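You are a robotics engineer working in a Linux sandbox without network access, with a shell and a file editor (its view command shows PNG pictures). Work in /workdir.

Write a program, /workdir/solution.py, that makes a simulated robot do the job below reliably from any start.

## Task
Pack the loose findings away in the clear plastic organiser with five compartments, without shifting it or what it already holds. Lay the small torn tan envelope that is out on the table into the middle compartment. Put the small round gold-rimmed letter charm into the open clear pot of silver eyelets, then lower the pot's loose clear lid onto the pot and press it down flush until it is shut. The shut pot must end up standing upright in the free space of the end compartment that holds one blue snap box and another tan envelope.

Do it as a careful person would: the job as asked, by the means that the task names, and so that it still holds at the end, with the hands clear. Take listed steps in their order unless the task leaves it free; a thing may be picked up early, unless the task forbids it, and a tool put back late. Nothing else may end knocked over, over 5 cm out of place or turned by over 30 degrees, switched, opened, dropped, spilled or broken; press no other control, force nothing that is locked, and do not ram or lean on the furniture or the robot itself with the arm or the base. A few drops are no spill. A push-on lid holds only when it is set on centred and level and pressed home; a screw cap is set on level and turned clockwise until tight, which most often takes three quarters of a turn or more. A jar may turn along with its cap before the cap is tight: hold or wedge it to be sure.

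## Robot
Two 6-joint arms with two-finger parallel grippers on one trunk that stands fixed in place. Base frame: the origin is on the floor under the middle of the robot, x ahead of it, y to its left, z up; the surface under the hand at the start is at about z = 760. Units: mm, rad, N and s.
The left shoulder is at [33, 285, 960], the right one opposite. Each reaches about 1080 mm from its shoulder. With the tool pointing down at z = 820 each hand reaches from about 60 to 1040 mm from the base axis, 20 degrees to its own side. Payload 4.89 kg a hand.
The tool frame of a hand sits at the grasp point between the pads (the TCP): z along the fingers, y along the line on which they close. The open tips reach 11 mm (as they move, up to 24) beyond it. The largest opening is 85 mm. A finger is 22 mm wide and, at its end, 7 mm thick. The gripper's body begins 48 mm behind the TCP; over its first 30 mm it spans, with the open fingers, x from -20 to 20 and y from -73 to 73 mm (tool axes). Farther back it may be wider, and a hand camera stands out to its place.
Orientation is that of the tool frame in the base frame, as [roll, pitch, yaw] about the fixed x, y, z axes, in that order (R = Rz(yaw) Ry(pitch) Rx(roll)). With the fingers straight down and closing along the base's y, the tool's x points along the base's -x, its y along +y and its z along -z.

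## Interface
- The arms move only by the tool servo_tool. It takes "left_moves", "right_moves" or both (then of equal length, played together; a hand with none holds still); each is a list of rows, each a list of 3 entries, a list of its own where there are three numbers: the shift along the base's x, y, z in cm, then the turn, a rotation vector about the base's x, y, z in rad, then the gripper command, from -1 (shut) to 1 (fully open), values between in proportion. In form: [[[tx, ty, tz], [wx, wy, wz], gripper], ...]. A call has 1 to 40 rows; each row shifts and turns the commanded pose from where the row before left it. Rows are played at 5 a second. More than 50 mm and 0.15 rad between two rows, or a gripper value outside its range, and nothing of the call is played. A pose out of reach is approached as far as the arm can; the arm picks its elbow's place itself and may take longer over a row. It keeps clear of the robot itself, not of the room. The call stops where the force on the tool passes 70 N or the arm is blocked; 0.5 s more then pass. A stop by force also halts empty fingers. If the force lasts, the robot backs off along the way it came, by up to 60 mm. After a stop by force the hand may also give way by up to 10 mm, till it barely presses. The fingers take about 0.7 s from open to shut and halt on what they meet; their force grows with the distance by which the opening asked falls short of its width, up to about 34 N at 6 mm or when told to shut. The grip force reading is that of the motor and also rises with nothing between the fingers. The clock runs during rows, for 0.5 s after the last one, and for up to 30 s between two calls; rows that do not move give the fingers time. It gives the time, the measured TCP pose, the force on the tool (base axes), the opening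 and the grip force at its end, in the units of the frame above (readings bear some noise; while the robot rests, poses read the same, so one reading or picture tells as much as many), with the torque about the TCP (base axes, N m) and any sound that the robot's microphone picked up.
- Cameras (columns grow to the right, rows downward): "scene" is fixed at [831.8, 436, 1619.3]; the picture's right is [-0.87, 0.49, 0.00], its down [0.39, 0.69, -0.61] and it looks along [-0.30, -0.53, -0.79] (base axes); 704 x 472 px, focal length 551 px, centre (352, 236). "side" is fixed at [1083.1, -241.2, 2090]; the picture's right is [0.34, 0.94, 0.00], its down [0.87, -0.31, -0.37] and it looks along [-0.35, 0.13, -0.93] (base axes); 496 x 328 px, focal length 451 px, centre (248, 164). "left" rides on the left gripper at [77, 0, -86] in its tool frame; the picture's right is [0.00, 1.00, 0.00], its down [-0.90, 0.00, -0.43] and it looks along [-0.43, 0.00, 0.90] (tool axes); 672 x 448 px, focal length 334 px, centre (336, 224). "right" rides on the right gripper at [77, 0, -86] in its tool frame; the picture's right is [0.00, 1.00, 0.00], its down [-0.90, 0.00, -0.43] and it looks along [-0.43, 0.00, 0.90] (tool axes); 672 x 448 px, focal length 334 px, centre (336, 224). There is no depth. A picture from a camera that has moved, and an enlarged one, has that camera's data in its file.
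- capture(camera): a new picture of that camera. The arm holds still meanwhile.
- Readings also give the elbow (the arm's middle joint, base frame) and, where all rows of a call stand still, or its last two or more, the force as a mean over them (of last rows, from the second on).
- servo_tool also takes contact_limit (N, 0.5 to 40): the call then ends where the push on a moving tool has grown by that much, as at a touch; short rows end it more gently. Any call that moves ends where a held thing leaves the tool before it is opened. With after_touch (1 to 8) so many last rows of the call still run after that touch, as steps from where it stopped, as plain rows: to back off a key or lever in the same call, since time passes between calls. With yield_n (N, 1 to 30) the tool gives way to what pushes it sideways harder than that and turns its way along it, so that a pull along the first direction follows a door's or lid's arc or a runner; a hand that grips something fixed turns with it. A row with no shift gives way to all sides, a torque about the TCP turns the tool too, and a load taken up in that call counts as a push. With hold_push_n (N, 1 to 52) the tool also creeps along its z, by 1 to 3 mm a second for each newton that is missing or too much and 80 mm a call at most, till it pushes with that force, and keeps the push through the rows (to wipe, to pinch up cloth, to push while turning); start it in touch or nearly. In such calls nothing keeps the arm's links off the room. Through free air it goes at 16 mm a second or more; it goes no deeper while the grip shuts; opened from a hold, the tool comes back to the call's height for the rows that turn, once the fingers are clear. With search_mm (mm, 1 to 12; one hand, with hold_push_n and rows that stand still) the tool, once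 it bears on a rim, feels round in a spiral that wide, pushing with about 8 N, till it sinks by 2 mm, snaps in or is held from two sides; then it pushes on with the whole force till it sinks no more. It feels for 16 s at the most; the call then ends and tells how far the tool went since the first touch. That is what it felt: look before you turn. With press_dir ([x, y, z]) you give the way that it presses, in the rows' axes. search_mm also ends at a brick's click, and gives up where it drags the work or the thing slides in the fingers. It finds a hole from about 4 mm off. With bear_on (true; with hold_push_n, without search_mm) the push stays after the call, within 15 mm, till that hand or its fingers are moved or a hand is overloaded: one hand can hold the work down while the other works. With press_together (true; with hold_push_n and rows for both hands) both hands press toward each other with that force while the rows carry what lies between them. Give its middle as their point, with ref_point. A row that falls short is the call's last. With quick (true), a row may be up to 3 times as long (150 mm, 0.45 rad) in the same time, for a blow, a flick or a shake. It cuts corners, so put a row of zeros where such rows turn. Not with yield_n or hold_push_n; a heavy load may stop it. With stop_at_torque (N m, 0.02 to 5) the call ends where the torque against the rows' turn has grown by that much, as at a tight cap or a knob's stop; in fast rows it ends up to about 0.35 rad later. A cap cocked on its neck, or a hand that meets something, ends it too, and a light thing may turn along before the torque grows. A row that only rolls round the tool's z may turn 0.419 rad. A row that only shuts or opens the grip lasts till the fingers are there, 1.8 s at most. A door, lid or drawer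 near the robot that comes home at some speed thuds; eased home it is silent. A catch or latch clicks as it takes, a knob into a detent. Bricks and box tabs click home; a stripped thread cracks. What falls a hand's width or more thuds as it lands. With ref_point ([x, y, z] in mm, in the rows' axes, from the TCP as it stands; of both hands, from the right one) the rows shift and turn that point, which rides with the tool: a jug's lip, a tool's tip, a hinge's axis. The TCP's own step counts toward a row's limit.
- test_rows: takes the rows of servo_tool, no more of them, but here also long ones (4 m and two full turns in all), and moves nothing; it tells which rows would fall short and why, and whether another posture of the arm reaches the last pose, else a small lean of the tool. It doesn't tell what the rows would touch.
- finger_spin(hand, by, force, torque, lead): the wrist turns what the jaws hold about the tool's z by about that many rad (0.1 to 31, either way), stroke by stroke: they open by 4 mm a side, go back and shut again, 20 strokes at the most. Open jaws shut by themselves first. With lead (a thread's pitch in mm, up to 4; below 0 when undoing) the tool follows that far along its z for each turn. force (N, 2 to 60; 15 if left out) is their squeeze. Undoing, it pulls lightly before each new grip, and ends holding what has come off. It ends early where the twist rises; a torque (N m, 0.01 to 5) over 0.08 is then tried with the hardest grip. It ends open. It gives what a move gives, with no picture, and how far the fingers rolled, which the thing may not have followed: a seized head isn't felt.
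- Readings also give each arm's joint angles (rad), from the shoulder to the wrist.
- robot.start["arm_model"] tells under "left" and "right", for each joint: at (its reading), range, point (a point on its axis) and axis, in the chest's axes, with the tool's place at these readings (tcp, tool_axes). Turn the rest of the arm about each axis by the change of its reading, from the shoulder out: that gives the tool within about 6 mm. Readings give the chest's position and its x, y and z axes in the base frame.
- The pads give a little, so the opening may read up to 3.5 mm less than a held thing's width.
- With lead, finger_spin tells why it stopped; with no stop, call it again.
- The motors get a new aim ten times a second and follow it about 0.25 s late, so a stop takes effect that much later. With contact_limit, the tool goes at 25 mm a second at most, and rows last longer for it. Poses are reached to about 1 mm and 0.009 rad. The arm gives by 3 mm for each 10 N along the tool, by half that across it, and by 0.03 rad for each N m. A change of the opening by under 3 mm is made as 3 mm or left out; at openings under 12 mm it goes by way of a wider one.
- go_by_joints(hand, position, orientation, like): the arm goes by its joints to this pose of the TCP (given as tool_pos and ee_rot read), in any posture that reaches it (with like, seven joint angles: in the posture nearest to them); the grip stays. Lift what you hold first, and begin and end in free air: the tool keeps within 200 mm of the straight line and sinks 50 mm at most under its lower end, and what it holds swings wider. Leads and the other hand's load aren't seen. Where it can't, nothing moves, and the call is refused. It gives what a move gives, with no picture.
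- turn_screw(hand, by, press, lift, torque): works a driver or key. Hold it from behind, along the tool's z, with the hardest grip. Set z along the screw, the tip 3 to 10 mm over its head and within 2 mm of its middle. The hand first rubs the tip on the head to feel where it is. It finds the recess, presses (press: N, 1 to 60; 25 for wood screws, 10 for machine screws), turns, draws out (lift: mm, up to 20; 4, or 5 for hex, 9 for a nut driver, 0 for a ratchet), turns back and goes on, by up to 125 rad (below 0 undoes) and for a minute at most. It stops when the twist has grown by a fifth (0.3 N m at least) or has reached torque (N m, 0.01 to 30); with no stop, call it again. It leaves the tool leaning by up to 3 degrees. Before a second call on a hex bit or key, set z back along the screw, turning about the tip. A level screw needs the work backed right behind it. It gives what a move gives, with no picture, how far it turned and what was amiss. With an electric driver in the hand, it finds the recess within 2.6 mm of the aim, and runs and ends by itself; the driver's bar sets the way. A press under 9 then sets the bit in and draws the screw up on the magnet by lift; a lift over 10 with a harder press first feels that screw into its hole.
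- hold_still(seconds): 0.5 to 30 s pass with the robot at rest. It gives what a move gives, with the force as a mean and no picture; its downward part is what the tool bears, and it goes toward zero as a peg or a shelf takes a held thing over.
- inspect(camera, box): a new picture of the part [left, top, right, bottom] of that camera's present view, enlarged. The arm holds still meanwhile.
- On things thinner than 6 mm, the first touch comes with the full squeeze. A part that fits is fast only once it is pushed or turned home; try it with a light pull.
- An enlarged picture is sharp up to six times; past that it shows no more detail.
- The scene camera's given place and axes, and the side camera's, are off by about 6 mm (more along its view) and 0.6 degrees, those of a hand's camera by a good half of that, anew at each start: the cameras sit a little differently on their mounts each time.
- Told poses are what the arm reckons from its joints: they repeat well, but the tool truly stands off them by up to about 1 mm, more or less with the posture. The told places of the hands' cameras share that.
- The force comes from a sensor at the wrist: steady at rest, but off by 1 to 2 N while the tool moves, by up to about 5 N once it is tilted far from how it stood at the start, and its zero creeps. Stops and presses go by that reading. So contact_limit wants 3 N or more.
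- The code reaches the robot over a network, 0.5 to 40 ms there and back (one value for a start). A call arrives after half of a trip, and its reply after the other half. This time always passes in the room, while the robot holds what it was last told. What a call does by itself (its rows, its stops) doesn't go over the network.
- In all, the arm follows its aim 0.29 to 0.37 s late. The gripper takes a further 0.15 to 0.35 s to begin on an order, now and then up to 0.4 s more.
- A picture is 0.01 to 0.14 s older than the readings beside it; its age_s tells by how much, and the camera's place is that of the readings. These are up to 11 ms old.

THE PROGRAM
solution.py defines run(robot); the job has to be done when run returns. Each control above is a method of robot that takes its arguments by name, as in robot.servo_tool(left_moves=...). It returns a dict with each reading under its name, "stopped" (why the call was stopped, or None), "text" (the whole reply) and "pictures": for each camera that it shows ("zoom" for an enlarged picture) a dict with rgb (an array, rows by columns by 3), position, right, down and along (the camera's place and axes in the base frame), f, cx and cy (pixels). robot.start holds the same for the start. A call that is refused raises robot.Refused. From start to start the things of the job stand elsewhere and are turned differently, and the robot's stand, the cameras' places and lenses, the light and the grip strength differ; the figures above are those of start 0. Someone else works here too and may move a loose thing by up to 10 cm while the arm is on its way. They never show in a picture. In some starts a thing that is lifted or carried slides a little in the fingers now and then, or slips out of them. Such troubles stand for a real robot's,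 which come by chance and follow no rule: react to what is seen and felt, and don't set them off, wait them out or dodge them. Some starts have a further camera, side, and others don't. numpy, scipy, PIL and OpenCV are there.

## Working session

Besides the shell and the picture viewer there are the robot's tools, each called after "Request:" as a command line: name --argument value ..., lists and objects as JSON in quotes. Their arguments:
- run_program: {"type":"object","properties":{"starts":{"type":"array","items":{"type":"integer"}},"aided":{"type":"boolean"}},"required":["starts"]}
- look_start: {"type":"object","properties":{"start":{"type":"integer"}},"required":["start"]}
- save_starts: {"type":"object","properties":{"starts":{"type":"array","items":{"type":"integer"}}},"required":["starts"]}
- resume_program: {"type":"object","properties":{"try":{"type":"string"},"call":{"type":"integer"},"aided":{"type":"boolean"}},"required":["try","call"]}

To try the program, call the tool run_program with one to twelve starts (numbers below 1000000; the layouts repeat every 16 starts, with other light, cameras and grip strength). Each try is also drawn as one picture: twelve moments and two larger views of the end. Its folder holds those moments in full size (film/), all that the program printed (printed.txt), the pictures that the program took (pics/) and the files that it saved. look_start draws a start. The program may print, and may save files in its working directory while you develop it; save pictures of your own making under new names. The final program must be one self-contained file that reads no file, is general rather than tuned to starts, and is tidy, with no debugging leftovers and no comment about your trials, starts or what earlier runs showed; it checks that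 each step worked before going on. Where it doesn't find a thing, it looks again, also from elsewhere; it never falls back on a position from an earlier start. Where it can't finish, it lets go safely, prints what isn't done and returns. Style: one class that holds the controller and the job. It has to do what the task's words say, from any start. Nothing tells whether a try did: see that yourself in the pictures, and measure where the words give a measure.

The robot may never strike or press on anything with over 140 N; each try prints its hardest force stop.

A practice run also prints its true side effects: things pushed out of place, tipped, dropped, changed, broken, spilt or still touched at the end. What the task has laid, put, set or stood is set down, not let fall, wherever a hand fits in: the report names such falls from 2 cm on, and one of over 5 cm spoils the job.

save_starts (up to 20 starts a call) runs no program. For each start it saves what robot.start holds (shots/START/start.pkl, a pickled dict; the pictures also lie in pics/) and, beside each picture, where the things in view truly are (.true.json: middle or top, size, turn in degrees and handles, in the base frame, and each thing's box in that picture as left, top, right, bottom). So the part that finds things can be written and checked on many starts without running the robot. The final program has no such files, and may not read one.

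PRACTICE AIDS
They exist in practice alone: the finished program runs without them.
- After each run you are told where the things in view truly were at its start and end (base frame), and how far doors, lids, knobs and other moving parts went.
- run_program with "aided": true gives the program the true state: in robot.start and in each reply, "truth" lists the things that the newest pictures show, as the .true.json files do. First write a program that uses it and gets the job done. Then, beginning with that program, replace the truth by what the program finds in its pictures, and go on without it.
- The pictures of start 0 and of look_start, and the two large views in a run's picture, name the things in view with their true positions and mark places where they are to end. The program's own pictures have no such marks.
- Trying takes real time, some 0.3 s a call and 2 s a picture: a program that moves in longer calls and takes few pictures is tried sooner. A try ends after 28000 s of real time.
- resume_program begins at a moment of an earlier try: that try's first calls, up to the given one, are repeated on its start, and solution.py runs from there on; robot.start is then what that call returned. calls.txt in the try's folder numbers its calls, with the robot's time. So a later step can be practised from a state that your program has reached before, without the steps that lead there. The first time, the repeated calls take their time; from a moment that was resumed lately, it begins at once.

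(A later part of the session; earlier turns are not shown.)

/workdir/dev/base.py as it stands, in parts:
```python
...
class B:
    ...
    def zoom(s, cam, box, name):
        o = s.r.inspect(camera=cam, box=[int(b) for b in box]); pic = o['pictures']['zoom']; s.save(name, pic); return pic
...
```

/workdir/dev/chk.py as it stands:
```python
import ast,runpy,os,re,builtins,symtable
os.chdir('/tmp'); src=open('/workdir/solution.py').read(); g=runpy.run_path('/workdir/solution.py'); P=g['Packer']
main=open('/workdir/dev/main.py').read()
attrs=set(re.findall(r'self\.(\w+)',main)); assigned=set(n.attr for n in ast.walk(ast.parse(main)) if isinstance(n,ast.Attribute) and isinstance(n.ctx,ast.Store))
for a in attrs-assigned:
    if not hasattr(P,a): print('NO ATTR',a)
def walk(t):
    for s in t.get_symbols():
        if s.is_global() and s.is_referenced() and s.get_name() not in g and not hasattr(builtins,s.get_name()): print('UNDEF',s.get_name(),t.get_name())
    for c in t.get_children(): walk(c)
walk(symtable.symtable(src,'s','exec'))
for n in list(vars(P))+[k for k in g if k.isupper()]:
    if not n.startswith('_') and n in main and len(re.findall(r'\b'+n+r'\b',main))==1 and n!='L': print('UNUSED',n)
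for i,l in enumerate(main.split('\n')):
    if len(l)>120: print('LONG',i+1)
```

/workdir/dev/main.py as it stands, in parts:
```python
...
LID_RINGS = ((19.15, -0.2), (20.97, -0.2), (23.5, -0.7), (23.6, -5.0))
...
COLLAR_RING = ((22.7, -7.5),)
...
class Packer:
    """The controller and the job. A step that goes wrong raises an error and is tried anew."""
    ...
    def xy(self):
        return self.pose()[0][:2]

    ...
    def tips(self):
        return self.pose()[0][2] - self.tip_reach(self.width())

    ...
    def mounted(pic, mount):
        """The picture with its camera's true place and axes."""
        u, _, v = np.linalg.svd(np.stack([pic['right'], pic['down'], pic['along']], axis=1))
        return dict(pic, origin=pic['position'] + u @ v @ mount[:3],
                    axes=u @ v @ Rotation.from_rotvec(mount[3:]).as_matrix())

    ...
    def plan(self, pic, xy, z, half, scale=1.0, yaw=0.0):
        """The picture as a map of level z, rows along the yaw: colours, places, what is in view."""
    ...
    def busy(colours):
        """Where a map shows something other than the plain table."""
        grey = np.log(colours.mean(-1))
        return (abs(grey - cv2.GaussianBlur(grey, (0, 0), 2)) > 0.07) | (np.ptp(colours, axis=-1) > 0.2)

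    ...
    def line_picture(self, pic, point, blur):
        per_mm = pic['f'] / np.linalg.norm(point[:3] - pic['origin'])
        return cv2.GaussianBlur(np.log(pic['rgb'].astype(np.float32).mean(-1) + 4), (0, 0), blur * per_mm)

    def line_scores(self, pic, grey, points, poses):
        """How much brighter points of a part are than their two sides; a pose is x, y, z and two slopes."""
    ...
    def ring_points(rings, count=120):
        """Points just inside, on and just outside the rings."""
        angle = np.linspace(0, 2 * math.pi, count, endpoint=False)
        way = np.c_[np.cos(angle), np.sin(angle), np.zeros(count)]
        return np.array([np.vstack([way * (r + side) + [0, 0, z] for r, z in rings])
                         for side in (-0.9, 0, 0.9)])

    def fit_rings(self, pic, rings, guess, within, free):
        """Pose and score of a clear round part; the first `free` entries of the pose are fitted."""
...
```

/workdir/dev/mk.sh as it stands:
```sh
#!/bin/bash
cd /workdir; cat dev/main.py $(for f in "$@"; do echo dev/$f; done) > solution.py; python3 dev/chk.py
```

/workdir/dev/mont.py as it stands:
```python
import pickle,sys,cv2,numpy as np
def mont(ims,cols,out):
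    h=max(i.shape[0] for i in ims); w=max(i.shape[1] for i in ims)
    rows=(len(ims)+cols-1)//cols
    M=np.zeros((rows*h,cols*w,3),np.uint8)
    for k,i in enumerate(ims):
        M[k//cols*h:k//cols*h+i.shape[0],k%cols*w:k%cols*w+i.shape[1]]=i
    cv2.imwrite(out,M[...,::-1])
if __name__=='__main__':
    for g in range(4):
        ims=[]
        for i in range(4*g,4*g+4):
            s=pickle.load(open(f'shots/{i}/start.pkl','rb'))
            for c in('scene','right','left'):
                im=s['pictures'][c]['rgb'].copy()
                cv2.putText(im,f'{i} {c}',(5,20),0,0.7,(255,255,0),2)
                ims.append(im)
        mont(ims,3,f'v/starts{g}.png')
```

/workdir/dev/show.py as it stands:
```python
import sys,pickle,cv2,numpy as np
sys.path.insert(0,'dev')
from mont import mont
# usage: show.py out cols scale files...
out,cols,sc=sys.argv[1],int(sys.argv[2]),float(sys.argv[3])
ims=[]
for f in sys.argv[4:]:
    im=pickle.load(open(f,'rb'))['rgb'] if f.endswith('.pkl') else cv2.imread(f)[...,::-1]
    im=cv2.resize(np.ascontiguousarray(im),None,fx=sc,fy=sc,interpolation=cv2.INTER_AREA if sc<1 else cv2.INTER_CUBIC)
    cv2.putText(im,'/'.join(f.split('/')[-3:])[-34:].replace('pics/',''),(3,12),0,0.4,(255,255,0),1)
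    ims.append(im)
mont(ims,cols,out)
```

View /tmp/a.png

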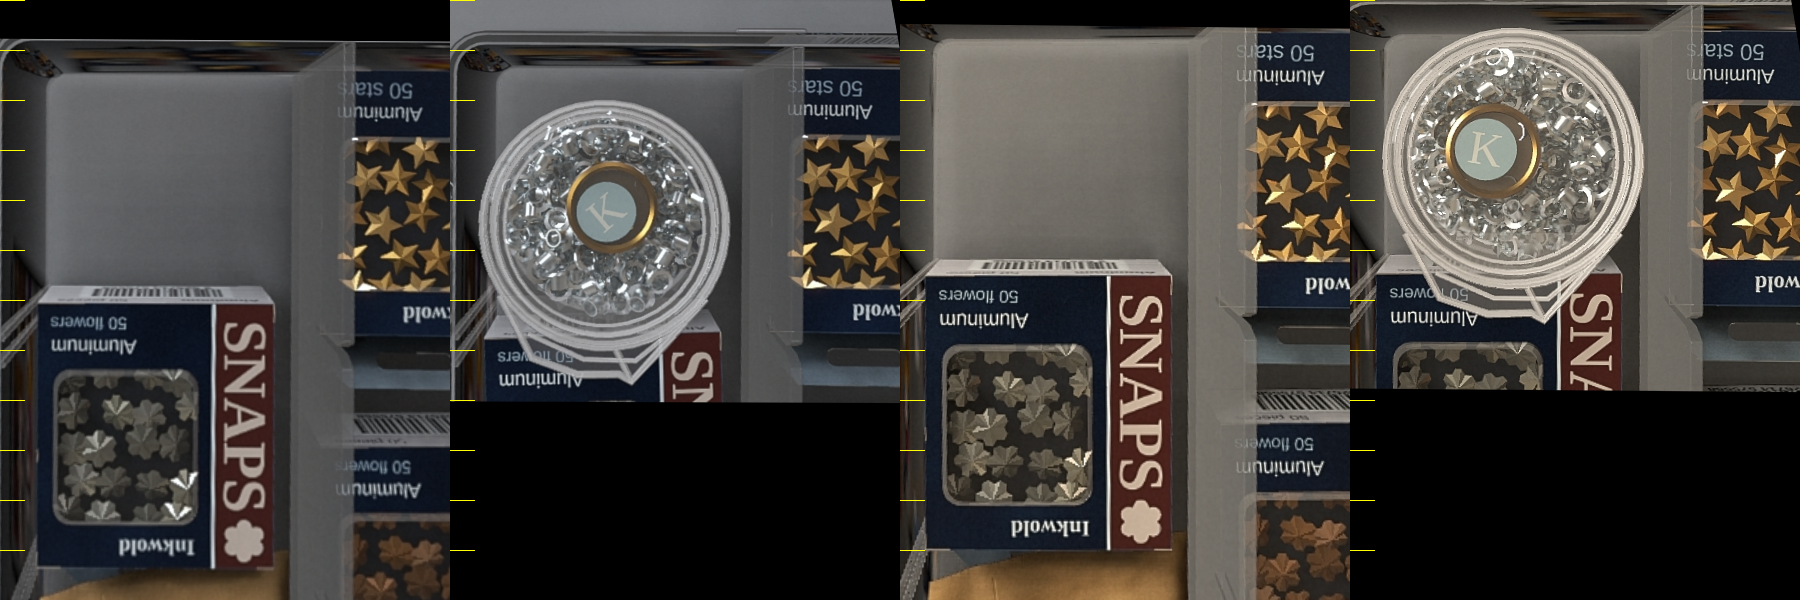

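```bash
cd /workdir; cat dev/main.py > solution.py; cat >> solution.py <<'E'

def run(robot):
    def tr(tag):
        o=robot.inspect(camera='right',box=[226,200,446,347])
        print(tag,[(t['name'],t['centre'],t.get('tilt')) for t in o.get('truth',[]) if 'eyelet pot' in t['name'] or 'pewter' in t['name']],o['right_tool_pos'] if 'right_tool_pos' in o else '')
    s=robot.start; print(s['right_tool_pos'],s['right_ee_rot'],s['right_width'],s['right_finger_force'])
    tr('before')
    w=s['right_width']+6
    r=robot.servo_tool(right_moves=[[[0,0,0],[0,0,0],w/42.5-1]]*3); print(r['text'][-200:])
    tr('after')
E
```

```text
(no output)
```

Request:
resume_program --try "060_start151" --call 221 --aided true

```text
start 151: the program ran to its end; ended at 384 s after 3 calls; force stops 0; side effects: none; picture: runs/061_start151/film.png
truly, at the start (base frame, mm): torn envelope middle [661.0, 336.0, 765.0], turned -26.0 degrees; organiser third bay top [798.0, 99.0, 762.0], turned -90.0 degrees; letter charm middle [639.0, -279.0, 761.0], turned -29.0 degrees; eyelet pot middle [452.0, 35.0, 773.0], turned -31.0 degrees; organiser fifth bay top [798.0, -9.0, 762.0], turned -90.0 degrees; gem jar lid middle [729.0, 153.0, 782.0], turned -90.0 degrees; eyelet pot lid middle [603.0, 20.0, 762.0], turned -90.0 degrees; purple gem jar middle [742.0, 153.0, 782.0], turned -90.0 degrees; maroon button middle [760.0, 231.0, 774.0], turned -70.0 degrees; brad box middle [750.0, 212.0, 767.0], turned -90.0 degrees; cream button middle [761.0, 212.0, 774.0], turned -70.0 degrees; setting mat middle [780.0, -235.0, 761.0], turned -89.0 degrees; topaz gem jar middle [762.0, 153.0, 782.0], turned -90.0 degrees; black button middle [771.0, 231.0, 773.0],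 turned -70.0 degrees; amber gem jar middle [782.0, 153.0, 782.0], turned -90.0 degrees; ribbon slide middle [757.0, 98.0, 763.0], turned -90.0 degrees
truly, at the end (base frame, mm): torn envelope middle [786.0, 97.0, 769.0], turned -89.0 degrees; organiser third bay top [798.0, 99.0, 762.0], turned -90.0 degrees; letter charm middle [751.0, -11.0, 776.0], turned -23.0 degrees; eyelet pot middle [753.0, -12.0, 775.0], turned -32.0 degrees; organiser fifth bay top [798.0, -9.0, 762.0], turned -90.0 degrees; eyelet pot lid middle [756.0, -13.0, 788.0], turned -94.0 degrees; pewter flower snap box middle [811.0, -12.0, 773.0], turned -89.0 degrees; gold star snap box middle [756.0, 45.0, 773.0], turned -91.0 degrees; bronze flower snap box middle [833.0, 45.0, 773.0], turned -90.0 degrees; moonstone envelope middle [850.0, -10.0, 777.0], turned -92.0 degrees; ribbon slide middle [756.0, 98.0, 763.0], turned -90.0 degrees; black star snap box middle [862.0, 44.0, 790.0], turned -90.0 degrees; bead organiser middle [800.0, 100.0, 787.0], turned -90.0 degrees; red bead middle [761.0, 124.0, 763.0], turned -90.0 degrees; beaded wire middle [824.0, 99.0, 765.0], turned -91.0 degrees; purple gem jar middle [742.0, 153.0, 782.0], turned -90.0 degrees
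truly, parts that move: yellow setter grip slides from 0 (shut) to 40 (open) mm: -0 at the start, -0 to -0 on the way, -0 at the end; teal setter grip slides from 0 (shut) to 40 (open) mm: -0 at the start, -0 to -0 on the way, -0 at the end; red setter grip slides from 0 (shut) to 40 (open) mm: -0 at the start, -0 to -0 on the way, -0 at the end; organiser lid turns from 0 (shut) to 144 (open) degrees: 144.1 at the start, 144.1 to 144.1 on the way, 144.1 at the end; press lever turns from -48 (shut) to 1 (open) degrees: -48 at the start, -48 to -48 on the way, -48 at the end
[750.7, -9.5, 836.3] [-3.14, -0.061, 3.136] 47.5 20.2
before [('eyelet pot', [746.0, -10.0, 809.0], 4), ('eyelet pot lid', [750.0, -10.0, 821.0], 4), ('pewter flower snap box', [805.0, -12.0, 773.0], 0)] 
right_elbow: [373.0, -294.1, 1218.9]
right joints allow a turn about the tool's z of: [2.618, -3.316]
chest position: [-0.1, 0.1, 960.1]
chest axes: [[1.0, 0.0, 0.0], [0.0, 1.0, 0.0], [0.0, 0.0, 1.0]]
after [('eyelet pot', [753.0, -12.0, 775.0], 0), ('eyelet pot lid', [756.0, -13.0, 788.0], 0), ('pewter flower snap box', [811.0, -12.0, 773.0], 0)]
```

```bash
cd /workdir && cat > dev/x11.py <<'E'

def run(robot):
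    def tr(tag):
        o=robot.inspect(camera='right',box=[226,200,446,347])
        print(tag,[(t['name'][-7:],t['centre'],t.get('tilt')) for t in o.get('truth',[]) if 'eyelet pot' in t['name'] or 'pewter' in t['name']])
    s=robot.start; g=44/42.5-1
    r=robot.servo_tool(right_moves=[[[DX/10,DY/10,0],[0,DT,0],g],[[0,0,0],[0,0,0],g]],ref_point=[-4,0,-27])
    print(np.round(np.subtract(r['right_tool_pos'],s['right_tool_pos']),1),r['right_ee_rot'])
    w=s['right_width']+EX
    r=robot.servo_tool(right_moves=[[[0,0,0],[0,0,0],w/42.5-1]]*3)
    tr('after')
E
v(){ cat dev/main.py dev/x11.py > solution.py; echo "DX,DY,DT,EX=$1" >> solution.py; }; v "-0.7,0,0,6"; python3 dev/show.py /tmp/a.png 2 1 runs/061_start151/pics/*zoom.png 2>/dev/null || ls runs/061_start151/pics | tail
```

```text
(no output)
```

Request:
resume_program --try "060_start151" --call 221 --aided true

```text
start 151: the program ran to its end; ended at 386 s after 3 calls; force stops 0; side effects: none; picture: runs/062_start151/film.png
truly, at the start (base frame, mm): torn envelope middle [661.0, 336.0, 765.0], turned -26.0 degrees; organiser third bay top [798.0, 99.0, 762.0], turned -90.0 degrees; letter charm middle [639.0, -279.0, 761.0], turned -29.0 degrees; eyelet pot middle [452.0, 35.0, 773.0], turned -31.0 degrees; organiser fifth bay top [798.0, -9.0, 762.0], turned -90.0 degrees; gem jar lid middle [729.0, 153.0, 782.0], turned -90.0 degrees; eyelet pot lid middle [603.0, 20.0, 762.0], turned -90.0 degrees; purple gem jar middle [742.0, 153.0, 782.0], turned -90.0 degrees; maroon button middle [760.0, 231.0, 774.0], turned -70.0 degrees; brad box middle [750.0, 212.0, 767.0], turned -90.0 degrees; cream button middle [761.0, 212.0, 774.0], turned -70.0 degrees; setting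 mat middle [780.0, -235.0, 761.0], turned -89.0 degrees; topaz gem jar middle [762.0, 153.0, 782.0], turned -90.0 degrees; black button middle [771.0, 231.0, 773.0], turned -70.0 degrees; amber gem jar middle [782.0, 153.0, 782.0], turned -90.0 degrees; ribbon slide middle [757.0, 98.0, 763.0], turned -90.0 degrees
truly, at the end (base frame, mm): torn envelope middle [786.0, 97.0, 769.0], turned -89.0 degrees; organiser third bay top [798.0, 99.0, 762.0], turned -90.0 degrees; letter charm middle [744.0, -12.0, 776.0], turned -19.0 degrees; eyelet pot middle [747.0, -13.0, 775.0], turned -30.0 degrees; organiser fifth bay top [798.0, -9.0, 762.0], turned -90.0 degrees; eyelet pot lid middle [749.0, -13.0, 788.0], turned -92.0 degrees; pewter flower snap box middle [805.0, -12.0, 773.0], turned -90.0 degrees; gold star snap box middle [757.0, 45.0, 773.0], turned -91.0 degrees; bronze flower snap box middle [833.0, 45.0, 773.0], turned -90.0 degrees; moonstone envelope middle [849.0, -11.0, 777.0], turned -90.0 degrees; ribbon slide middle [756.0, 98.0, 763.0], turned -90.0 degrees; bead organiser middle [801.0, 100.0, 787.0], turned -90.0 degrees; black star snap box middle [863.0, 45.0, 790.0], turned -90.0 degrees; red bead middle [761.0, 124.0, 763.0], turned -90.0 degrees; beaded wire middle [824.0, 99.0, 765.0], turned -91.0 degrees; purple gem jar middle [742.0, 153.0, 782.0], turned -90.0 degrees
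[-0.7  0.6  0.2] [-3.14, -0.061, 3.136]
after [('let pot', [747.0, -13.0, 775.0], 0), ('pot lid', [749.0, -13.0, 788.0], 0), ('nap box', [805.0, -12.0, 773.0], 0)]
```

View /tmp/a.png

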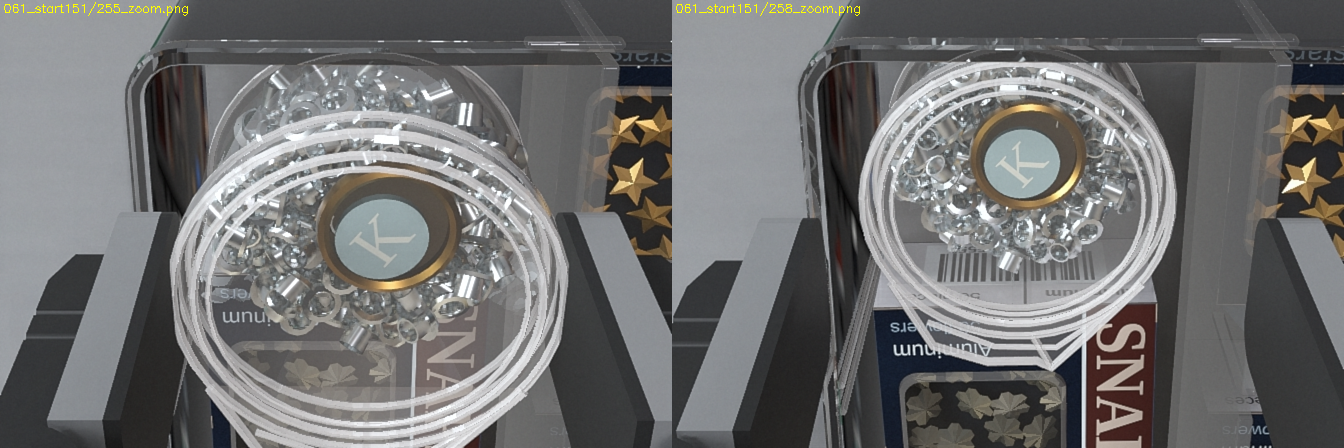

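```bash
cd /workdir && cat dev/main.py dev/x11.py > solution.py; echo "DX,DY,DT,EX=-1.8,0,0,6" >> solution.py
```

```text
(no output)
```

Request:
resume_program --try "060_start151" --call 221 --aided true

```text
start 151: the program ran to its end; ended at 386 s after 3 calls; force stops 0; side effects: none; picture: runs/063_start151/film.png
truly, at the start (base frame, mm): torn envelope middle [661.0, 336.0, 765.0], turned -26.0 degrees; organiser third bay top [798.0, 99.0, 762.0], turned -90.0 degrees; letter charm middle [639.0, -279.0, 761.0], turned -29.0 degrees; eyelet pot middle [452.0, 35.0, 773.0], turned -31.0 degrees; organiser fifth bay top [798.0, -9.0, 762.0], turned -90.0 degrees; gem jar lid middle [729.0, 153.0, 782.0], turned -90.0 degrees; eyelet pot lid middle [603.0, 20.0, 762.0], turned -90.0 degrees; purple gem jar middle [742.0, 153.0, 782.0], turned -90.0 degrees; maroon button middle [760.0, 231.0, 774.0], turned -70.0 degrees; brad box middle [750.0, 212.0, 767.0], turned -90.0 degrees; cream button middle [761.0, 212.0, 774.0], turned -70.0 degrees; setting mat middle [780.0, -235.0, 761.0], turned -89.0 degrees; topaz gem jar middle [762.0, 153.0, 782.0], turned -90.0 degrees; black button middle [771.0, 231.0, 773.0], turned -70.0 degrees; amber gem jar middle [782.0, 153.0, 782.0], turned -90.0 degrees; ribbon slide middle [757.0, 98.0, 763.0], turned -90.0 degrees
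truly, at the end (base frame, mm): torn envelope middle [786.0, 97.0, 769.0], turned -89.0 degrees; organiser third bay top [798.0, 99.0, 762.0], turned -90.0 degrees; letter charm middle [743.0, -9.0, 776.0], turned -20.0 degrees; eyelet pot middle [745.0, -13.0, 775.0], turned -30.0 degrees; organiser fifth bay top [797.0, -9.0, 762.0], turned -90.0 degrees; eyelet pot lid middle [748.0, -13.0, 788.0], turned -92.0 degrees; pewter flower snap box middle [804.0, -12.0, 773.0], turned -90.0 degrees; gold star snap box middle [756.0, 45.0, 773.0], turned -91.0 degrees; bronze flower snap box middle [833.0, 45.0, 773.0], turned -90.0 degrees; moonstone envelope middle [848.0, -11.0, 777.0], turned -90.0 degrees; ribbon slide middle [756.0, 98.0, 763.0], turned -90.0 degrees; bead organiser middle [800.0, 100.0, 787.0], turned -90.0 degrees; black star snap box middle [862.0, 44.0, 790.0], turned -90.0 degrees; red bead middle [761.0, 124.0, 763.0], turned -90.0 degrees; beaded wire middle [824.0, 99.0, 765.0], turned -91.0 degrees; purple gem jar middle [742.0, 153.0, 782.0], turned -90.0 degrees
[-2.1  0.6  0.2] [-3.14, -0.061, 3.136]
after [('let pot', [745.0, -13.0, 775.0], 0), ('pot lid', [748.0, -13.0, 788.0], 0), ('nap box', [804.0, -12.0, 773.0], 0)]
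```

```bash
cd /workdir && dev/mk.sh; P=runs/060_start156/pics; Q=runs/060_start150/pics; python3 dev/show.py /tmp/a.png 4 0.5 $P/168_zoom.png $P/177_zoom.png $P/188_zoom.png $P/195_zoom.png $P/210_zoom.png $P/229_zoom.png $P/254_zoom.png $P/265_zoom.png $Q/157_zoom.png $Q/160_zoom.png $Q/162_zoom.png $Q/165_zoom.png $Q/167_zoom.png $Q/173_zoom.png $Q/180_zoom.png $Q/186_zoom.png; sed -n 140,172p runs/060_start156/calls.txt | tr '\n' ';' | sed 's/servo_tool/s/g; s/inspect/I/g'
```

```text
140 252.9 s s;141 254.1 s s;142 254.1 s I;143 254.3 s I;144 259.2 s s;145 261.9 s s;146 261.9 s I;147 265.1 s s;148 265.1 s I;149 267.6 s s;150 267.6 s I;151 267.8 s I;152 269.5 s s;153 270.8 s s;154 271.9 s s;155 274.4 s s;156 276.0 s s;157 277.5 s s;158 278.6 s s;159 280.8 s s;160 282.1 s s;161 282.1 s I;162 284.8 s s;163 286.1 s s;164 287.8 s s;165 289.4 s s;166 291.1 s s;167 291.1 s I;168 292.5 s s;169 292.5 s I;170 293.9 s s;171 293.9 s I;172 295.3 s s;
```

View /tmp/a.png

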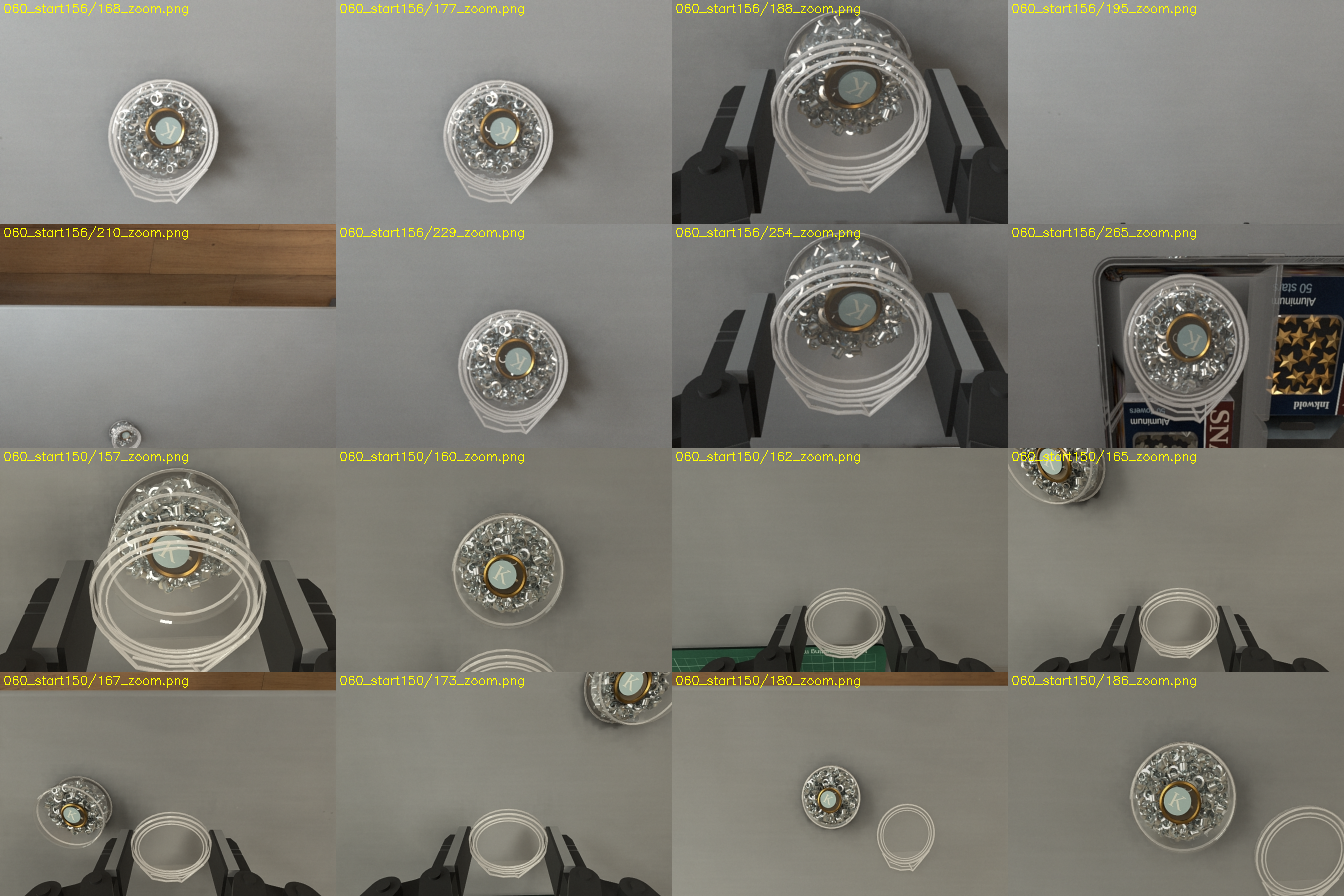

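```bash
cd /workdir && cat > dev/off.py <<'E'
import sys,json,glob,cv2,numpy as np,math,runpy
from scipy.spatial.transform import Rotation
G=runpy.run_path('/workdir/dev/main.py'); globals().update({k:v for k,v in G.items() if not k.startswith('__')})
def load(f):
    j=json.load(open(f[:-4]+'.json')); j={k:np.array(v) if isinstance(v,list) else v for k,v in j.items()}
    j['rgb']=np.ascontiguousarray(cv2.imread(f)[...,::-1]); return Packer.mounted(j,np.zeros(6))
def stub(pic):
    p=Packer.__new__(Packer); A=np.array([[0,1,0],[-.903,0,-.43],[-.43,0,.903]]).T
    u,_,v=np.linalg.svd(pic['axes']@A.T); R=u@v
    p.hand='right'; p.state={'right_tool_pos':pic['origin']-R@[77,0,-86],'right_ee_rot':Rotation.from_matrix(R).as_euler('xyz'),'right_width':47.5}
    p.places={}
    return p
E
cat > dev/col.py <<'E'
from off import *
from multiprocessing import Pool
def one(f):
    pic=load(f); p=stub(pic); g=np.r_[p.xy(),p.tips()+11]
    lid,sc=p.fit_rings(pic,LID_RINGS,g,7,5)
    grey=p.line_picture(pic,lid,0.2)
    c=p.line_scores(pic,grey,p.ring_points(COLLAR_RING),lid)[0]
    best=max((p.line_scores(pic,grey,p.ring_points(((22.7,z),)),lid)[0],z) for z in np.arange(-9.5,-6,0.25))
    colours,grid,iv=p.plan(pic,lid-[0,0,0,0,0],lid[2]-17,14)
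    return f"{f[5:17]} {f[-12:-9]} lid {sc:.2f} collar {c:.2f} best {best[0]:.2f} at {best[1]:.2f} busy {p.busy(colours).mean():.2f}"
if __name__=='__main__':
    F=[sorted(glob.glob(d+'/pics/*zoom.png'))[-3] for d in sorted(glob.glob('runs/051*')+glob.glob('runs/057*')+glob.glob('runs/060*')) if '123' not in d]+['runs/060_start156/pics/188_zoom.png']
    print('\n'.join(Pool(4).map(one,F)))
E
python3 dev/col.py
```

```text
051_start122 223 lid 0.42 collar 0.13 best 0.13 at -7.50 busy 0.75
051_start124 182 lid 0.85 collar 0.22 best 0.57 at -8.25 busy 0.68
051_start125 215 lid 0.83 collar 0.51 best 0.58 at -7.25 busy 0.70
051_start126 216 lid 0.83 collar 0.59 best 0.60 at -7.25 busy 0.72
051_start127 242 lid 0.84 collar 0.54 best 0.59 at -7.25 busy 0.68
051_start128 188 lid 0.53 collar 0.24 best 0.35 at -8.25 busy 0.68
051_start129 188 lid 0.82 collar 0.56 best 0.58 at -7.25 busy 0.70
051_start130 187 lid 0.84 collar 0.50 best 0.58 at -7.25 busy 0.70
051_start131 207 lid 0.83 collar 0.57 best 0.60 at -7.25 busy 0.68
051_start132 181 lid 0.88 collar 0.30 best 0.59 at -8.00 busy 0.67
051_start133 187 lid 0.77 collar 0.50 best 0.55 at -7.25 busy 0.70
057_start134 205 lid 0.84 collar 0.55 best 0.60 at -7.25 busy 0.73
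057_start135 218 lid 0.86 collar 0.52 best 0.60 at -7.25 busy 0.68
057_start136 215 lid 0.87 collar 0.57 best 0.64 at -7.25 busy 0.71
057_start137 196 lid 0.85 collar 0.55 best 0.60 at -7.25 busy 0.68
057_start138 185 lid 0.85 collar 0.55 best 0.60 at -7.25 busy 0.66
057_start139 187 lid 0.84 collar 0.43 best 0.55 at -7.00 busy 0.68
057_start140 213 lid 0.84 collar 0.54 best 0.60 at -7.25 busy 0.73
057_start141 189 lid 0.85 collar 0.58 best 0.63 at -7.25 busy 0.69
057_start142 212 lid 0.84 collar 0.58 best 0.60 at -7.25 busy 0.68
057_start143 209 lid 0.84 collar 0.47 best 0.57 at -7.00 busy 0.70
057_start144 224 lid 0.88 collar 0.51 best 0.57 at -7.25 busy 0.71
057_start145 219 lid 0.66 collar 0.18 best 0.44 at -6.50 busy 0.68
060_start146 191 lid 0.51 collar 0.28 best 0.36 at -8.00 busy 0.76
060_start147 187 lid 0.84 collar 0.51 best 0.58 at -7.25 busy 0.65
060_start148 214 lid 0.85 collar 0.57 best 0.60 at -7.25 busy 0.66
060_start149 202 lid 0.78 collar 0.58 best 0.60 at -7.25 busy 0.72
060_start150 243 lid 0.86 collar 0.57 best 0.61 at -7.25 busy 0.71
060_start151 247 lid 0.86 collar 0.53 best 0.61 at -7.25 busy 0.70
060_start152 187 lid 0.83 collar 0.46 best 0.56 at -7.00 busy 0.72
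060_start153 189 lid 0.86 collar 0.59 best 0.64 at -7.25 busy 0.67
060_start154 185 lid 0.88 collar 0.32 best 0.65 at -8.00 busy 0.68
060_start155 188 lid 0.84 collar 0.56 best 0.61 at -7.25 busy 0.66
060_start156 254 lid 0.86 collar 0.19 best 0.49 at -8.00 busy 0.68
060_start157 215 lid 0.53 collar 0.35 best 0.41 at -8.00 busy 0.71
060_start156 188 lid 0.86 collar 0.17 best 0.47 at -8.25 busy 0.69
```

```bash
cd /workdir && cat > solution.py <<'E'
def run(robot):
    o=robot.inspect(camera='right',box=[226,200,446,347])
    print([t for t in o.get('truth',[]) if 'eyelet pot' in t['name']])
    g=44/42.5-1
    for k in range(5):
        r=robot.servo_tool(right_moves=[[[0,0,0.12],[0,0,0],g],[[0,0,0],[0,0,0],g]])
        o=robot.inspect(camera='right',box=[226,200,446,347])
        print(r['right_tool_pos'][2],[(t['centre'],t['tilt']) for t in o.get('truth',[]) if 'eyelet pot' in t['name']])
E
P=runs/060_start15; python3 dev/show.py /tmp/a.png 2 1 ${P}6/pics/254_zoom.png ${P}5/pics/188_zoom.png ${P}4/pics/185_zoom.png ${P}3/pics/189_zoom.png
```

```text
(no output)
```

Request:
resume_program --try "060_start156" --call 160 --aided true

```text
start 156: the program ran to its end; ended at 288 s after 11 calls; force stops 0; side effects: eyelet pot/cap is still touched; picture: runs/064_start156/film.png
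truly, at the start (base frame, mm): torn envelope middle [570.0, 227.0, 765.0], turned -16.0 degrees; organiser third bay top [798.0, 99.0, 762.0], turned -90.0 degrees; letter charm middle [545.0, 11.0, 761.0], turned 77.0 degrees; eyelet pot middle [506.0, 113.0, 773.0], turned -39.0 degrees; organiser fifth bay top [798.0, -9.0, 762.0], turned -90.0 degrees; brass button middle [736.0, 225.0, 774.0], turned -70.0 degrees; green button middle [749.0, 232.0, 774.0], turned -70.0 degrees; maroon button middle [760.0, 232.0, 774.0], turned -70.0 degrees; black button middle [771.0, 232.0, 773.0], turned -70.0 degrees; cream button middle [761.0, 212.0, 774.0], turned -70.0 degrees; brad box middle [749.0, 212.0, 767.0], turned -90.0 degrees; gem jar lid middle [729.0, 153.0, 782.0], turned -90.0 degrees; purple gem jar middle [742.0, 153.0, 782.0], turned -90.0 degrees; topaz gem jar middle [762.0, 153.0, 782.0], turned -90.0 degrees; press lever middle [851.0, 590.0, 902.0], turned to -48.0 degrees (shut -48.0, open 1.0); amber gem jar middle [782.0, 153.0, 782.0], turned -90.0 degrees
truly, at the end (base frame, mm): torn envelope middle [785.0, 98.0, 769.0], turned -89.0 degrees; organiser third bay top [798.0, 99.0, 762.0], turned -90.0 degrees; letter charm middle [636.0, -7.0, 790.0], turned 82.0 degrees; eyelet pot middle [638.0, -8.0, 789.0], turned -39.0 degrees; organiser fifth bay top [798.0, -9.0, 762.0], turned -90.0 degrees; eyelet pot lid middle [642.0, -9.0, 803.0], turned -92.0 degrees; gold star snap box middle [757.0, 45.0, 773.0], turned -91.0 degrees; pewter flower snap box middle [805.0, -12.0, 773.0], turned -90.0 degrees; ribbon slide middle [757.0, 98.0, 763.0], turned -90.0 degrees; gem jar lid middle [729.0, 153.0, 782.0], turned -90.0 degrees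; purple gem jar middle [742.0, 153.0, 782.0], turned -90.0 degrees; bead organiser middle [801.0, 100.0, 787.0], turned -90.0 degrees; bronze flower snap box middle [833.0, 45.0, 773.0], turned -90.0 degrees; topaz gem jar middle [762.0, 153.0, 782.0], turned -90.0 degrees; moonstone envelope middle [849.0, -10.0, 777.0], turned -90.0 degrees; amber gem jar middle [782.0, 153.0, 782.0], turned -90.0 degrees
truly, parts that move: press lever turns from -48 (shut) to 1 (open) degrees: -48 at the start, -48 to -48 on the way, -48 at the end; yellow setter grip slides from 0 (shut) to 40 (open) mm: -0 at the start, -0 to -0 on the way, -0 at the end; teal setter grip slides from 0 (shut) to 40 (open) mm: -0 at the start, -0 to -0 on the way, -0 at the end; red setter grip slides from 0 (shut) to 40 (open) mm: -0 at the start, -0 to -0 on the way, -0 at the end; organiser lid turns from 0 (shut) to 144 (open) degrees: 144.1 at the start, 144.1 to 144.1 on the way, 144.1 at the end
[{'name': 'eyelet pot', 'centre': [638.0, -8.0, 783.0], 'size': [45.0, 45.0, 27.0], 'yaw': -39.0, 'tilt': 4, 'foot_top_z': [767.0, 798.0]}, {'name': 'eyelet pot lid', 'centre': [642.0, -8.0, 796.0], 'size': [48.0, 54.0, 5.0], 'yaw': -92.0, 'tilt': 3, 'foot_top_z': [792.0, 800.0]}]
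810.4 [([638.0, -8.0, 784.0], 4), ([642.0, -9.0, 798.0], 3)]
811.5 [([638.0, -8.0, 785.0], 4), ([642.0, -9.0, 799.0], 3)]
812.4 [([638.0, -8.0, 787.0], 4), ([642.0, -9.0, 800.0], 3)]
813.8 [([638.0, -8.0, 788.0], 4), ([642.0, -8.0, 801.0], 3)]
815.0 [([638.0, -8.0, 789.0], 4), ([642.0, -9.0, 803.0], 3)]
```

View /tmp/a.png

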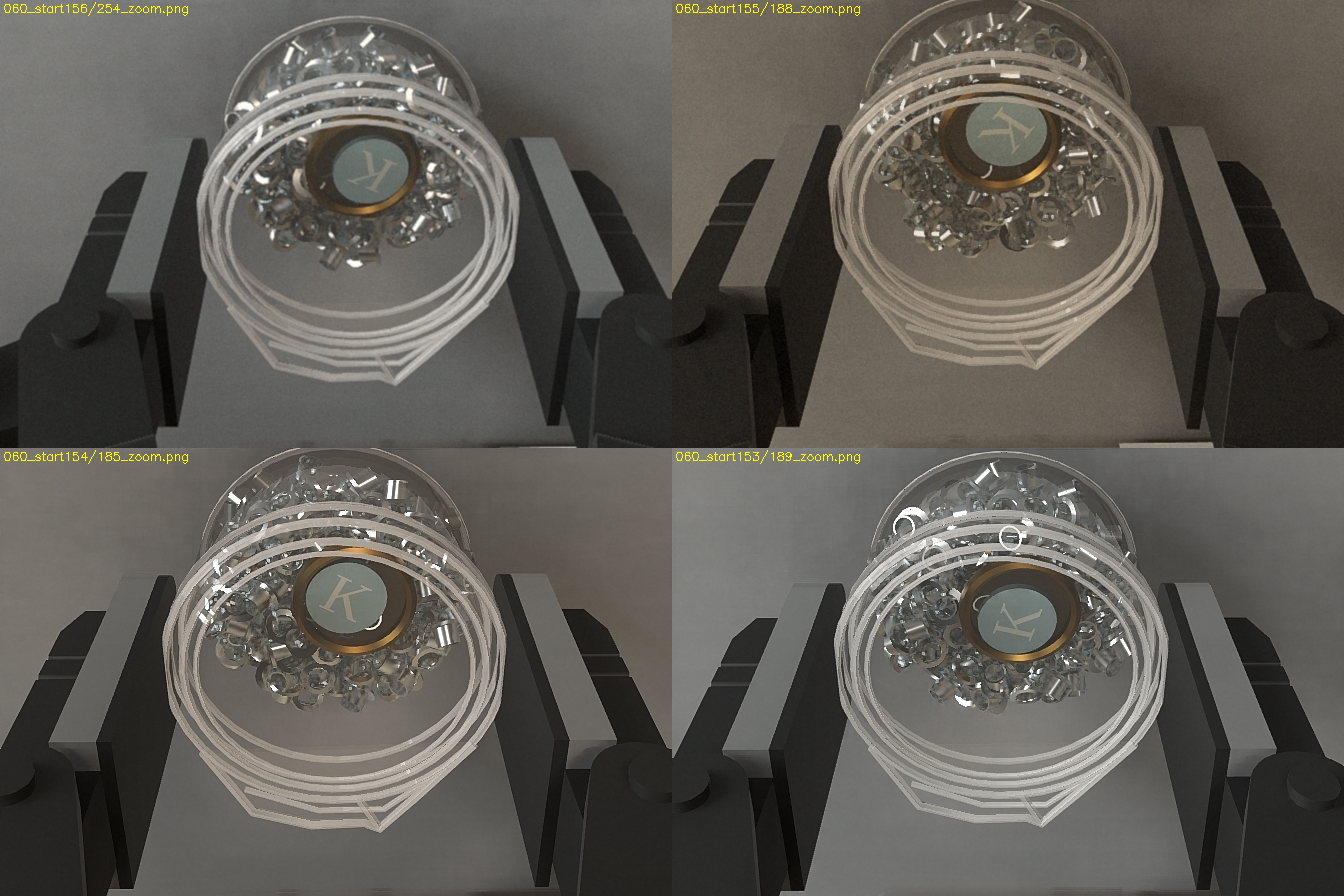

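```bash
cd /workdir && for r in 051_start124 051_start132 060_start154 060_start156 060_start153 060_start155; do echo $r; python3 - $r <<'E'
import sys
L=[l.split() for l in open(f'/workdir/runs/{sys.argv[1]}/calls.txt') if l[0].isdigit()]
t=[float(l[1]) for l in L]; n=len(L)
lo=118 if '156' in sys.argv[1] else n-50
print(' '.join(f"{L[i][0]}:{'I' if L[i][3]=='inspect' else round(t[i]-t[i-1],1)}" for i in range(lo,lo+30)))
E
done; head -3 runs/060_start154/calls.txt; grep -a -h -i "heard" runs/05[234]*/log.txt | cut -c1-150 | head
```

```text
051_start124
118:1.7 119:1.0 120:3.1 121:2.1 122:1.0 123:1.7 124:1.8 125:1.1 126:1.8 127:1.9 128:I 129:I 130:2.3 131:1.9 132:2.6 133:1.2 134:1.7 135:1.4 136:1.3 137:I 138:I 139:4.7 140:2.7 141:I 142:3.2 143:I 144:2.5 145:I 146:I 147:1.8
051_start132
116:1.7 117:1.0 118:3.1 119:2.0 120:1.0 121:1.7 122:1.6 123:1.1 124:3.2 125:1.9 126:I 127:I 128:2.2 129:1.9 130:2.6 131:1.2 132:1.6 133:1.5 134:1.3 135:I 136:I 137:5.8 138:3.0 139:I 140:3.4 141:I 142:3.7 143:I 144:I 145:2.7
060_start154
121:1.7 122:1.7 123:1.1 124:3.1 125:1.9 126:I 127:1.4 128:I 129:I 130:1.8 131:I 132:2.2 133:1.9 134:2.7 135:1.1 136:1.7 137:1.5 138:1.2 139:I 140:I 141:4.8 142:3.1 143:I 144:3.1 145:I 146:3.0 147:I 148:I 149:1.8 150:1.3
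060_start156
119:3.1 120:I 121:I 122:2.3 123:1.6 124:1.1 125:3.1 126:1.9 127:1.1 128:1.7 129:1.5 130:1.0 131:1.9 132:1.8 133:I 134:I 135:2.2 136:1.9 137:2.7 138:1.4 139:1.7 140:1.5 141:1.2 142:I 143:I 144:4.9 145:2.7 146:I 147:3.2 148:I
060_start153
121:1.7 122:1.7 123:1.4 124:2.5 125:1.9 126:I 127:I 128:2.2 129:2.0 130:2.7 131:1.2 132:1.5 133:1.6 134:1.3 135:I 136:I 137:6.6 138:2.1 139:2.3 140:3.2 141:1.3 142:1.1 143:3.1 144:I 145:3.2 146:I 147:2.7 148:I 149:I 150:2.7
060_start155
124:1.5 125:1.0 126:1.9 127:1.8 128:I 129:I 130:2.2 131:1.8 132:2.7 133:1.2 134:1.6 135:1.5 136:1.2 137:I 138:I 139:5.8 140:2.0 141:2.3 142:3.0 143:1.3 144:1.0 145:2.9 146:I 147:3.2 148:I 149:2.5 150:I 151:I 152:2.7 153:1.6
1 2.9 s servo_tool
2 4.6 s servo_tool
3 4.6 s inspect
193s TEXT [675.90 -41.10] 788.26 heard: snap
195s TEXT [548.60 90.70] 787.86 heard: snap
202s TEXT [419.90 -110.20] 788.16 heard: snap
162s TEXT [579.60 57.40] 784.20 heard: snap
```

```bash
cd /workdir; grep -a -B7 -A3 "784.20 heard" runs/05[234]*/log.txt | cut -c1-200; for f in $(grep -a -l "78[3-6]\.[0-9]* heard: snap" runs/*/log.txt); do echo $f; grep -a -A1 "78[3-6]\.[0-9]* heard: snap" $f | cut -c1-150; done | tail -40
```

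```text
runs/054_start11/log.txt-144s fit_rings [502.26 36.77 791.00] 6 5 -> ([502.26 36.78 790.49 0.002 -0.002] 0.81)
runs/054_start11/log.txt-144s best_yaw lid [502.26 36.78 0.035] -> 0.03
runs/054_start11/log.txt-148s jaws 72 -> None [538.60 41.60] 849.79 w 72.10 0.10 F -0.30 
runs/054_start11/log.txt-154s jaws 52 -> None [502.30 36.70] 783.58 w 52.00 0.00 F -0.30 
runs/054_start11/log.txt-155s jaws 44 -> None [502.20 36.70] 782.89 w 47.60 19.80 F -0.10 
runs/054_start11/log.txt-156s pick lid [502.26 36.78 0.035] 0.03 -> None
runs/054_start11/log.txt-159s carry lid [579.90 57.50] 797.79
runs/054_start11/log.txt:162s TEXT [579.60 57.40] 784.20 heard: snap
runs/054_start11/log.txt-162s jaws 54.60 -> None [579.60 57.40] 784.20 w 55.10 0.00 F -0.30 snap
runs/054_start11/log.txt-164s release -> None
runs/054_start11/log.txt-165s best_spot pot [502.26 36.77] 771.00 50 -> ([537.77 32.73] 0.01)
runs/024_start2/log.txt
235s TEXT [418.30 -223.20] 783.76 heard: snap
235s shift 5 -> True [418.30 -223.20] 783.76 w 48.00 18.90 F -0.20 snap
runs/026_start5/log.txt
378s TEXT [659.40 -310.70] 785.86 heard: snap
378s jaws 55.00 -> None [659.40 -310.70] 785.86 w 55.40 0.00 F 0.30 snap
runs/029_start3/log.txt
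215s TEXT [501.30 40.60] 786.13 heard: snap
215s jaws 54.90 -> None [501.30 40.60] 786.13 w 54.80 0.20 F 0.10 snap
runs/036_start0/log.txt
240s TEXT [656.00 -108.90] 785.83 heard: snap
240s jaws 55.10 -> None [656.00 -108.90] 785.83 w 54.80 0.00 F 0.40 snap
runs/054_start11/log.txt
162s TEXT [579.60 57.40] 784.20 heard: snap
162s jaws 54.60 -> None [579.60 57.40] 784.20 w 55.10 0.00 F -0.30 snap
```

```bash
cd /workdir && cat > dev/x12.py <<'E'
import numpy as np, math
def run(robot):
    s=robot.start; g=44/42.5-1; Z=[0,0,0]
    def say(tag,r): print(tag,r['clock'],'tips',round(r['right_tool_pos'][2]-760-(math.sqrt(57.5**2-(r['right_width']/2-5.5)**2)-33.3),2),'F',r['right_force'],r['right_width'],r['stopped'],'SNAP' if 'snap' in r['text'] else '')
    def tr():
        o=robot.inspect(camera='right',box=[226,200,446,347]); print([(t['centre'],t['tilt'],t['foot_top_z']) for t in o.get('truth',[]) if 'eyelet pot' in t['name']])
    say('start',s)
    r=robot.servo_tool(right_moves=[[[0,0,-0.5/N],Z,g]]*N+[[Z,Z,g]],contact_limit=LIM); say('down',r)
    if UP: r=robot.servo_tool(right_moves=[[[0,0,UP/10],Z,g],[Z,Z,g]]); say('up',r)
    if HOLD: r=robot.hold_still(seconds=1); say('hold',r); tr()
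    g=(r['right_width']+7)/42.5-1
    r=robot.servo_tool(right_moves=[[Z,Z,g]]*3); say('open',r); tr()
E
cat dev/x12.py > solution.py; echo "N,LIM,UP,HOLD=5,4,0,1" >> solution.py
```

```text
(no output)
```

Request:
resume_program --try "060_start154" --call 134 --aided true

```text
start 154: the program ran to its end; ended at 259 s after 5 calls; force stops 0; side effects: none; picture: runs/065_start154/film.png
truly, at the start (base frame, mm): torn envelope middle [600.0, 350.0, 765.0], turned -121.0 degrees; organiser third bay top [848.0, 99.0, 762.0], turned -90.0 degrees; letter charm middle [815.0, -83.0, 761.0], turned -112.0 degrees; eyelet pot middle [589.0, -313.0, 773.0], turned -18.0 degrees; organiser fifth bay top [848.0, -9.0, 762.0], turned -90.0 degrees; gem jar lid middle [779.0, 153.0, 782.0], turned -90.0 degrees; brass button middle [786.0, 225.0, 774.0], turned -70.0 degrees; navy button middle [787.0, 211.0, 774.0], turned -70.0 degrees; eyelet pot lid middle [653.0, 20.0, 762.0], turned -90.0 degrees; purple gem jar middle [792.0, 153.0, 782.0], turned -90.0 degrees; green button middle [799.0, 232.0, 774.0], turned -70.0 degrees; brad box middle [800.0, 212.0, 767.0], turned -90.0 degrees; maroon button middle [810.0, 231.0, 774.0], turned -70.0 degrees; cream button middle [811.0, 212.0, 774.0], turned -70.0 degrees; topaz gem jar middle [812.0, 153.0, 782.0], turned -90.0 degrees; black button middle [821.0, 231.0, 773.0], turned -70.0 degrees
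truly, at the end (base frame, mm): torn envelope middle [836.0, 98.0, 769.0], turned -89.0 degrees; organiser third bay top [848.0, 99.0, 762.0], turned -90.0 degrees; letter charm middle [589.0, -310.0, 774.0], turned -101.0 degrees; eyelet pot middle [591.0, -313.0, 773.0], turned -18.0 degrees; organiser fifth bay top [848.0, -9.0, 762.0], turned -90.0 degrees; eyelet pot lid middle [594.0, -313.0, 787.0], turned -92.0 degrees; setting mat middle [830.0, -235.0, 761.0], turned -89.0 degrees; eyelet dish middle [850.0, -430.0, 772.0], turned -90.0 degrees; blue leather blank middle [985.0, -308.0, 761.0], turned -59.0 degrees; pewter flower snap box middle [855.0, -12.0, 773.0], turned -90.0 degrees; sorting dish middle [985.0, -430.0, 772.0], turned -90.0 degrees; gold star snap box middle [807.0, 45.0, 773.0], turned -91.0 degrees; red leather blank middle [999.0, -234.0, 761.0], turned -98.0 degrees; tan leather blank middle [985.0, -175.0, 761.0], turned -77.0 degrees; bead scale middle [850.0, -660.0, 769.0], turned -90.0 degrees; moonstone envelope middle [899.0, -11.0, 777.0], turned -90.0 degrees
truly, parts that move: teal setter grip slides from 0 (shut) to 40 (open) mm: -0 at the start, -0 to -0 on the way, -0 at the end; yellow setter grip slides from 0 (shut) to 40 (open) mm: -0 at the start, -0 to -0 on the way, -0 at the end; organiser lid turns from 0 (shut) to 144 (open) degrees: 144.1 at the start, 144.1 to 144.1 on the way, 144.1 at the end; bead scale tare button slides from 0 (shut) to 2 (open) mm: -0 at the start, -0 to -0 on the way, -0 at the end
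start 254.3 tips 24.96 F [-1.2, -0.7, 2.9] 48.0 None 
down 255.4 tips 25.06 F [0.0, -0.3, 0.8] 48.0 stopped in row 3 (right hand): the force on the tool changed by as much as was asked; the commanded pose now lies on the row's line, as far along as the tool got 
hold 256.9 tips 25.06 F [-0.4, 0.0, 0.7] 48.0 None 
[([591.0, -313.0, 773.0], 0, [760.0, 787.0]), ([594.0, -313.0, 787.0], 0, [785.0, 790.0])]
open 258.7 tips 26.31 F [-0.5, 0.1, 0.2] 54.7 None 
[([591.0, -313.0, 773.0], 0, [760.0, 787.0]), ([594.0, -313.0, 787.0], 0, [785.0, 790.0])]
```

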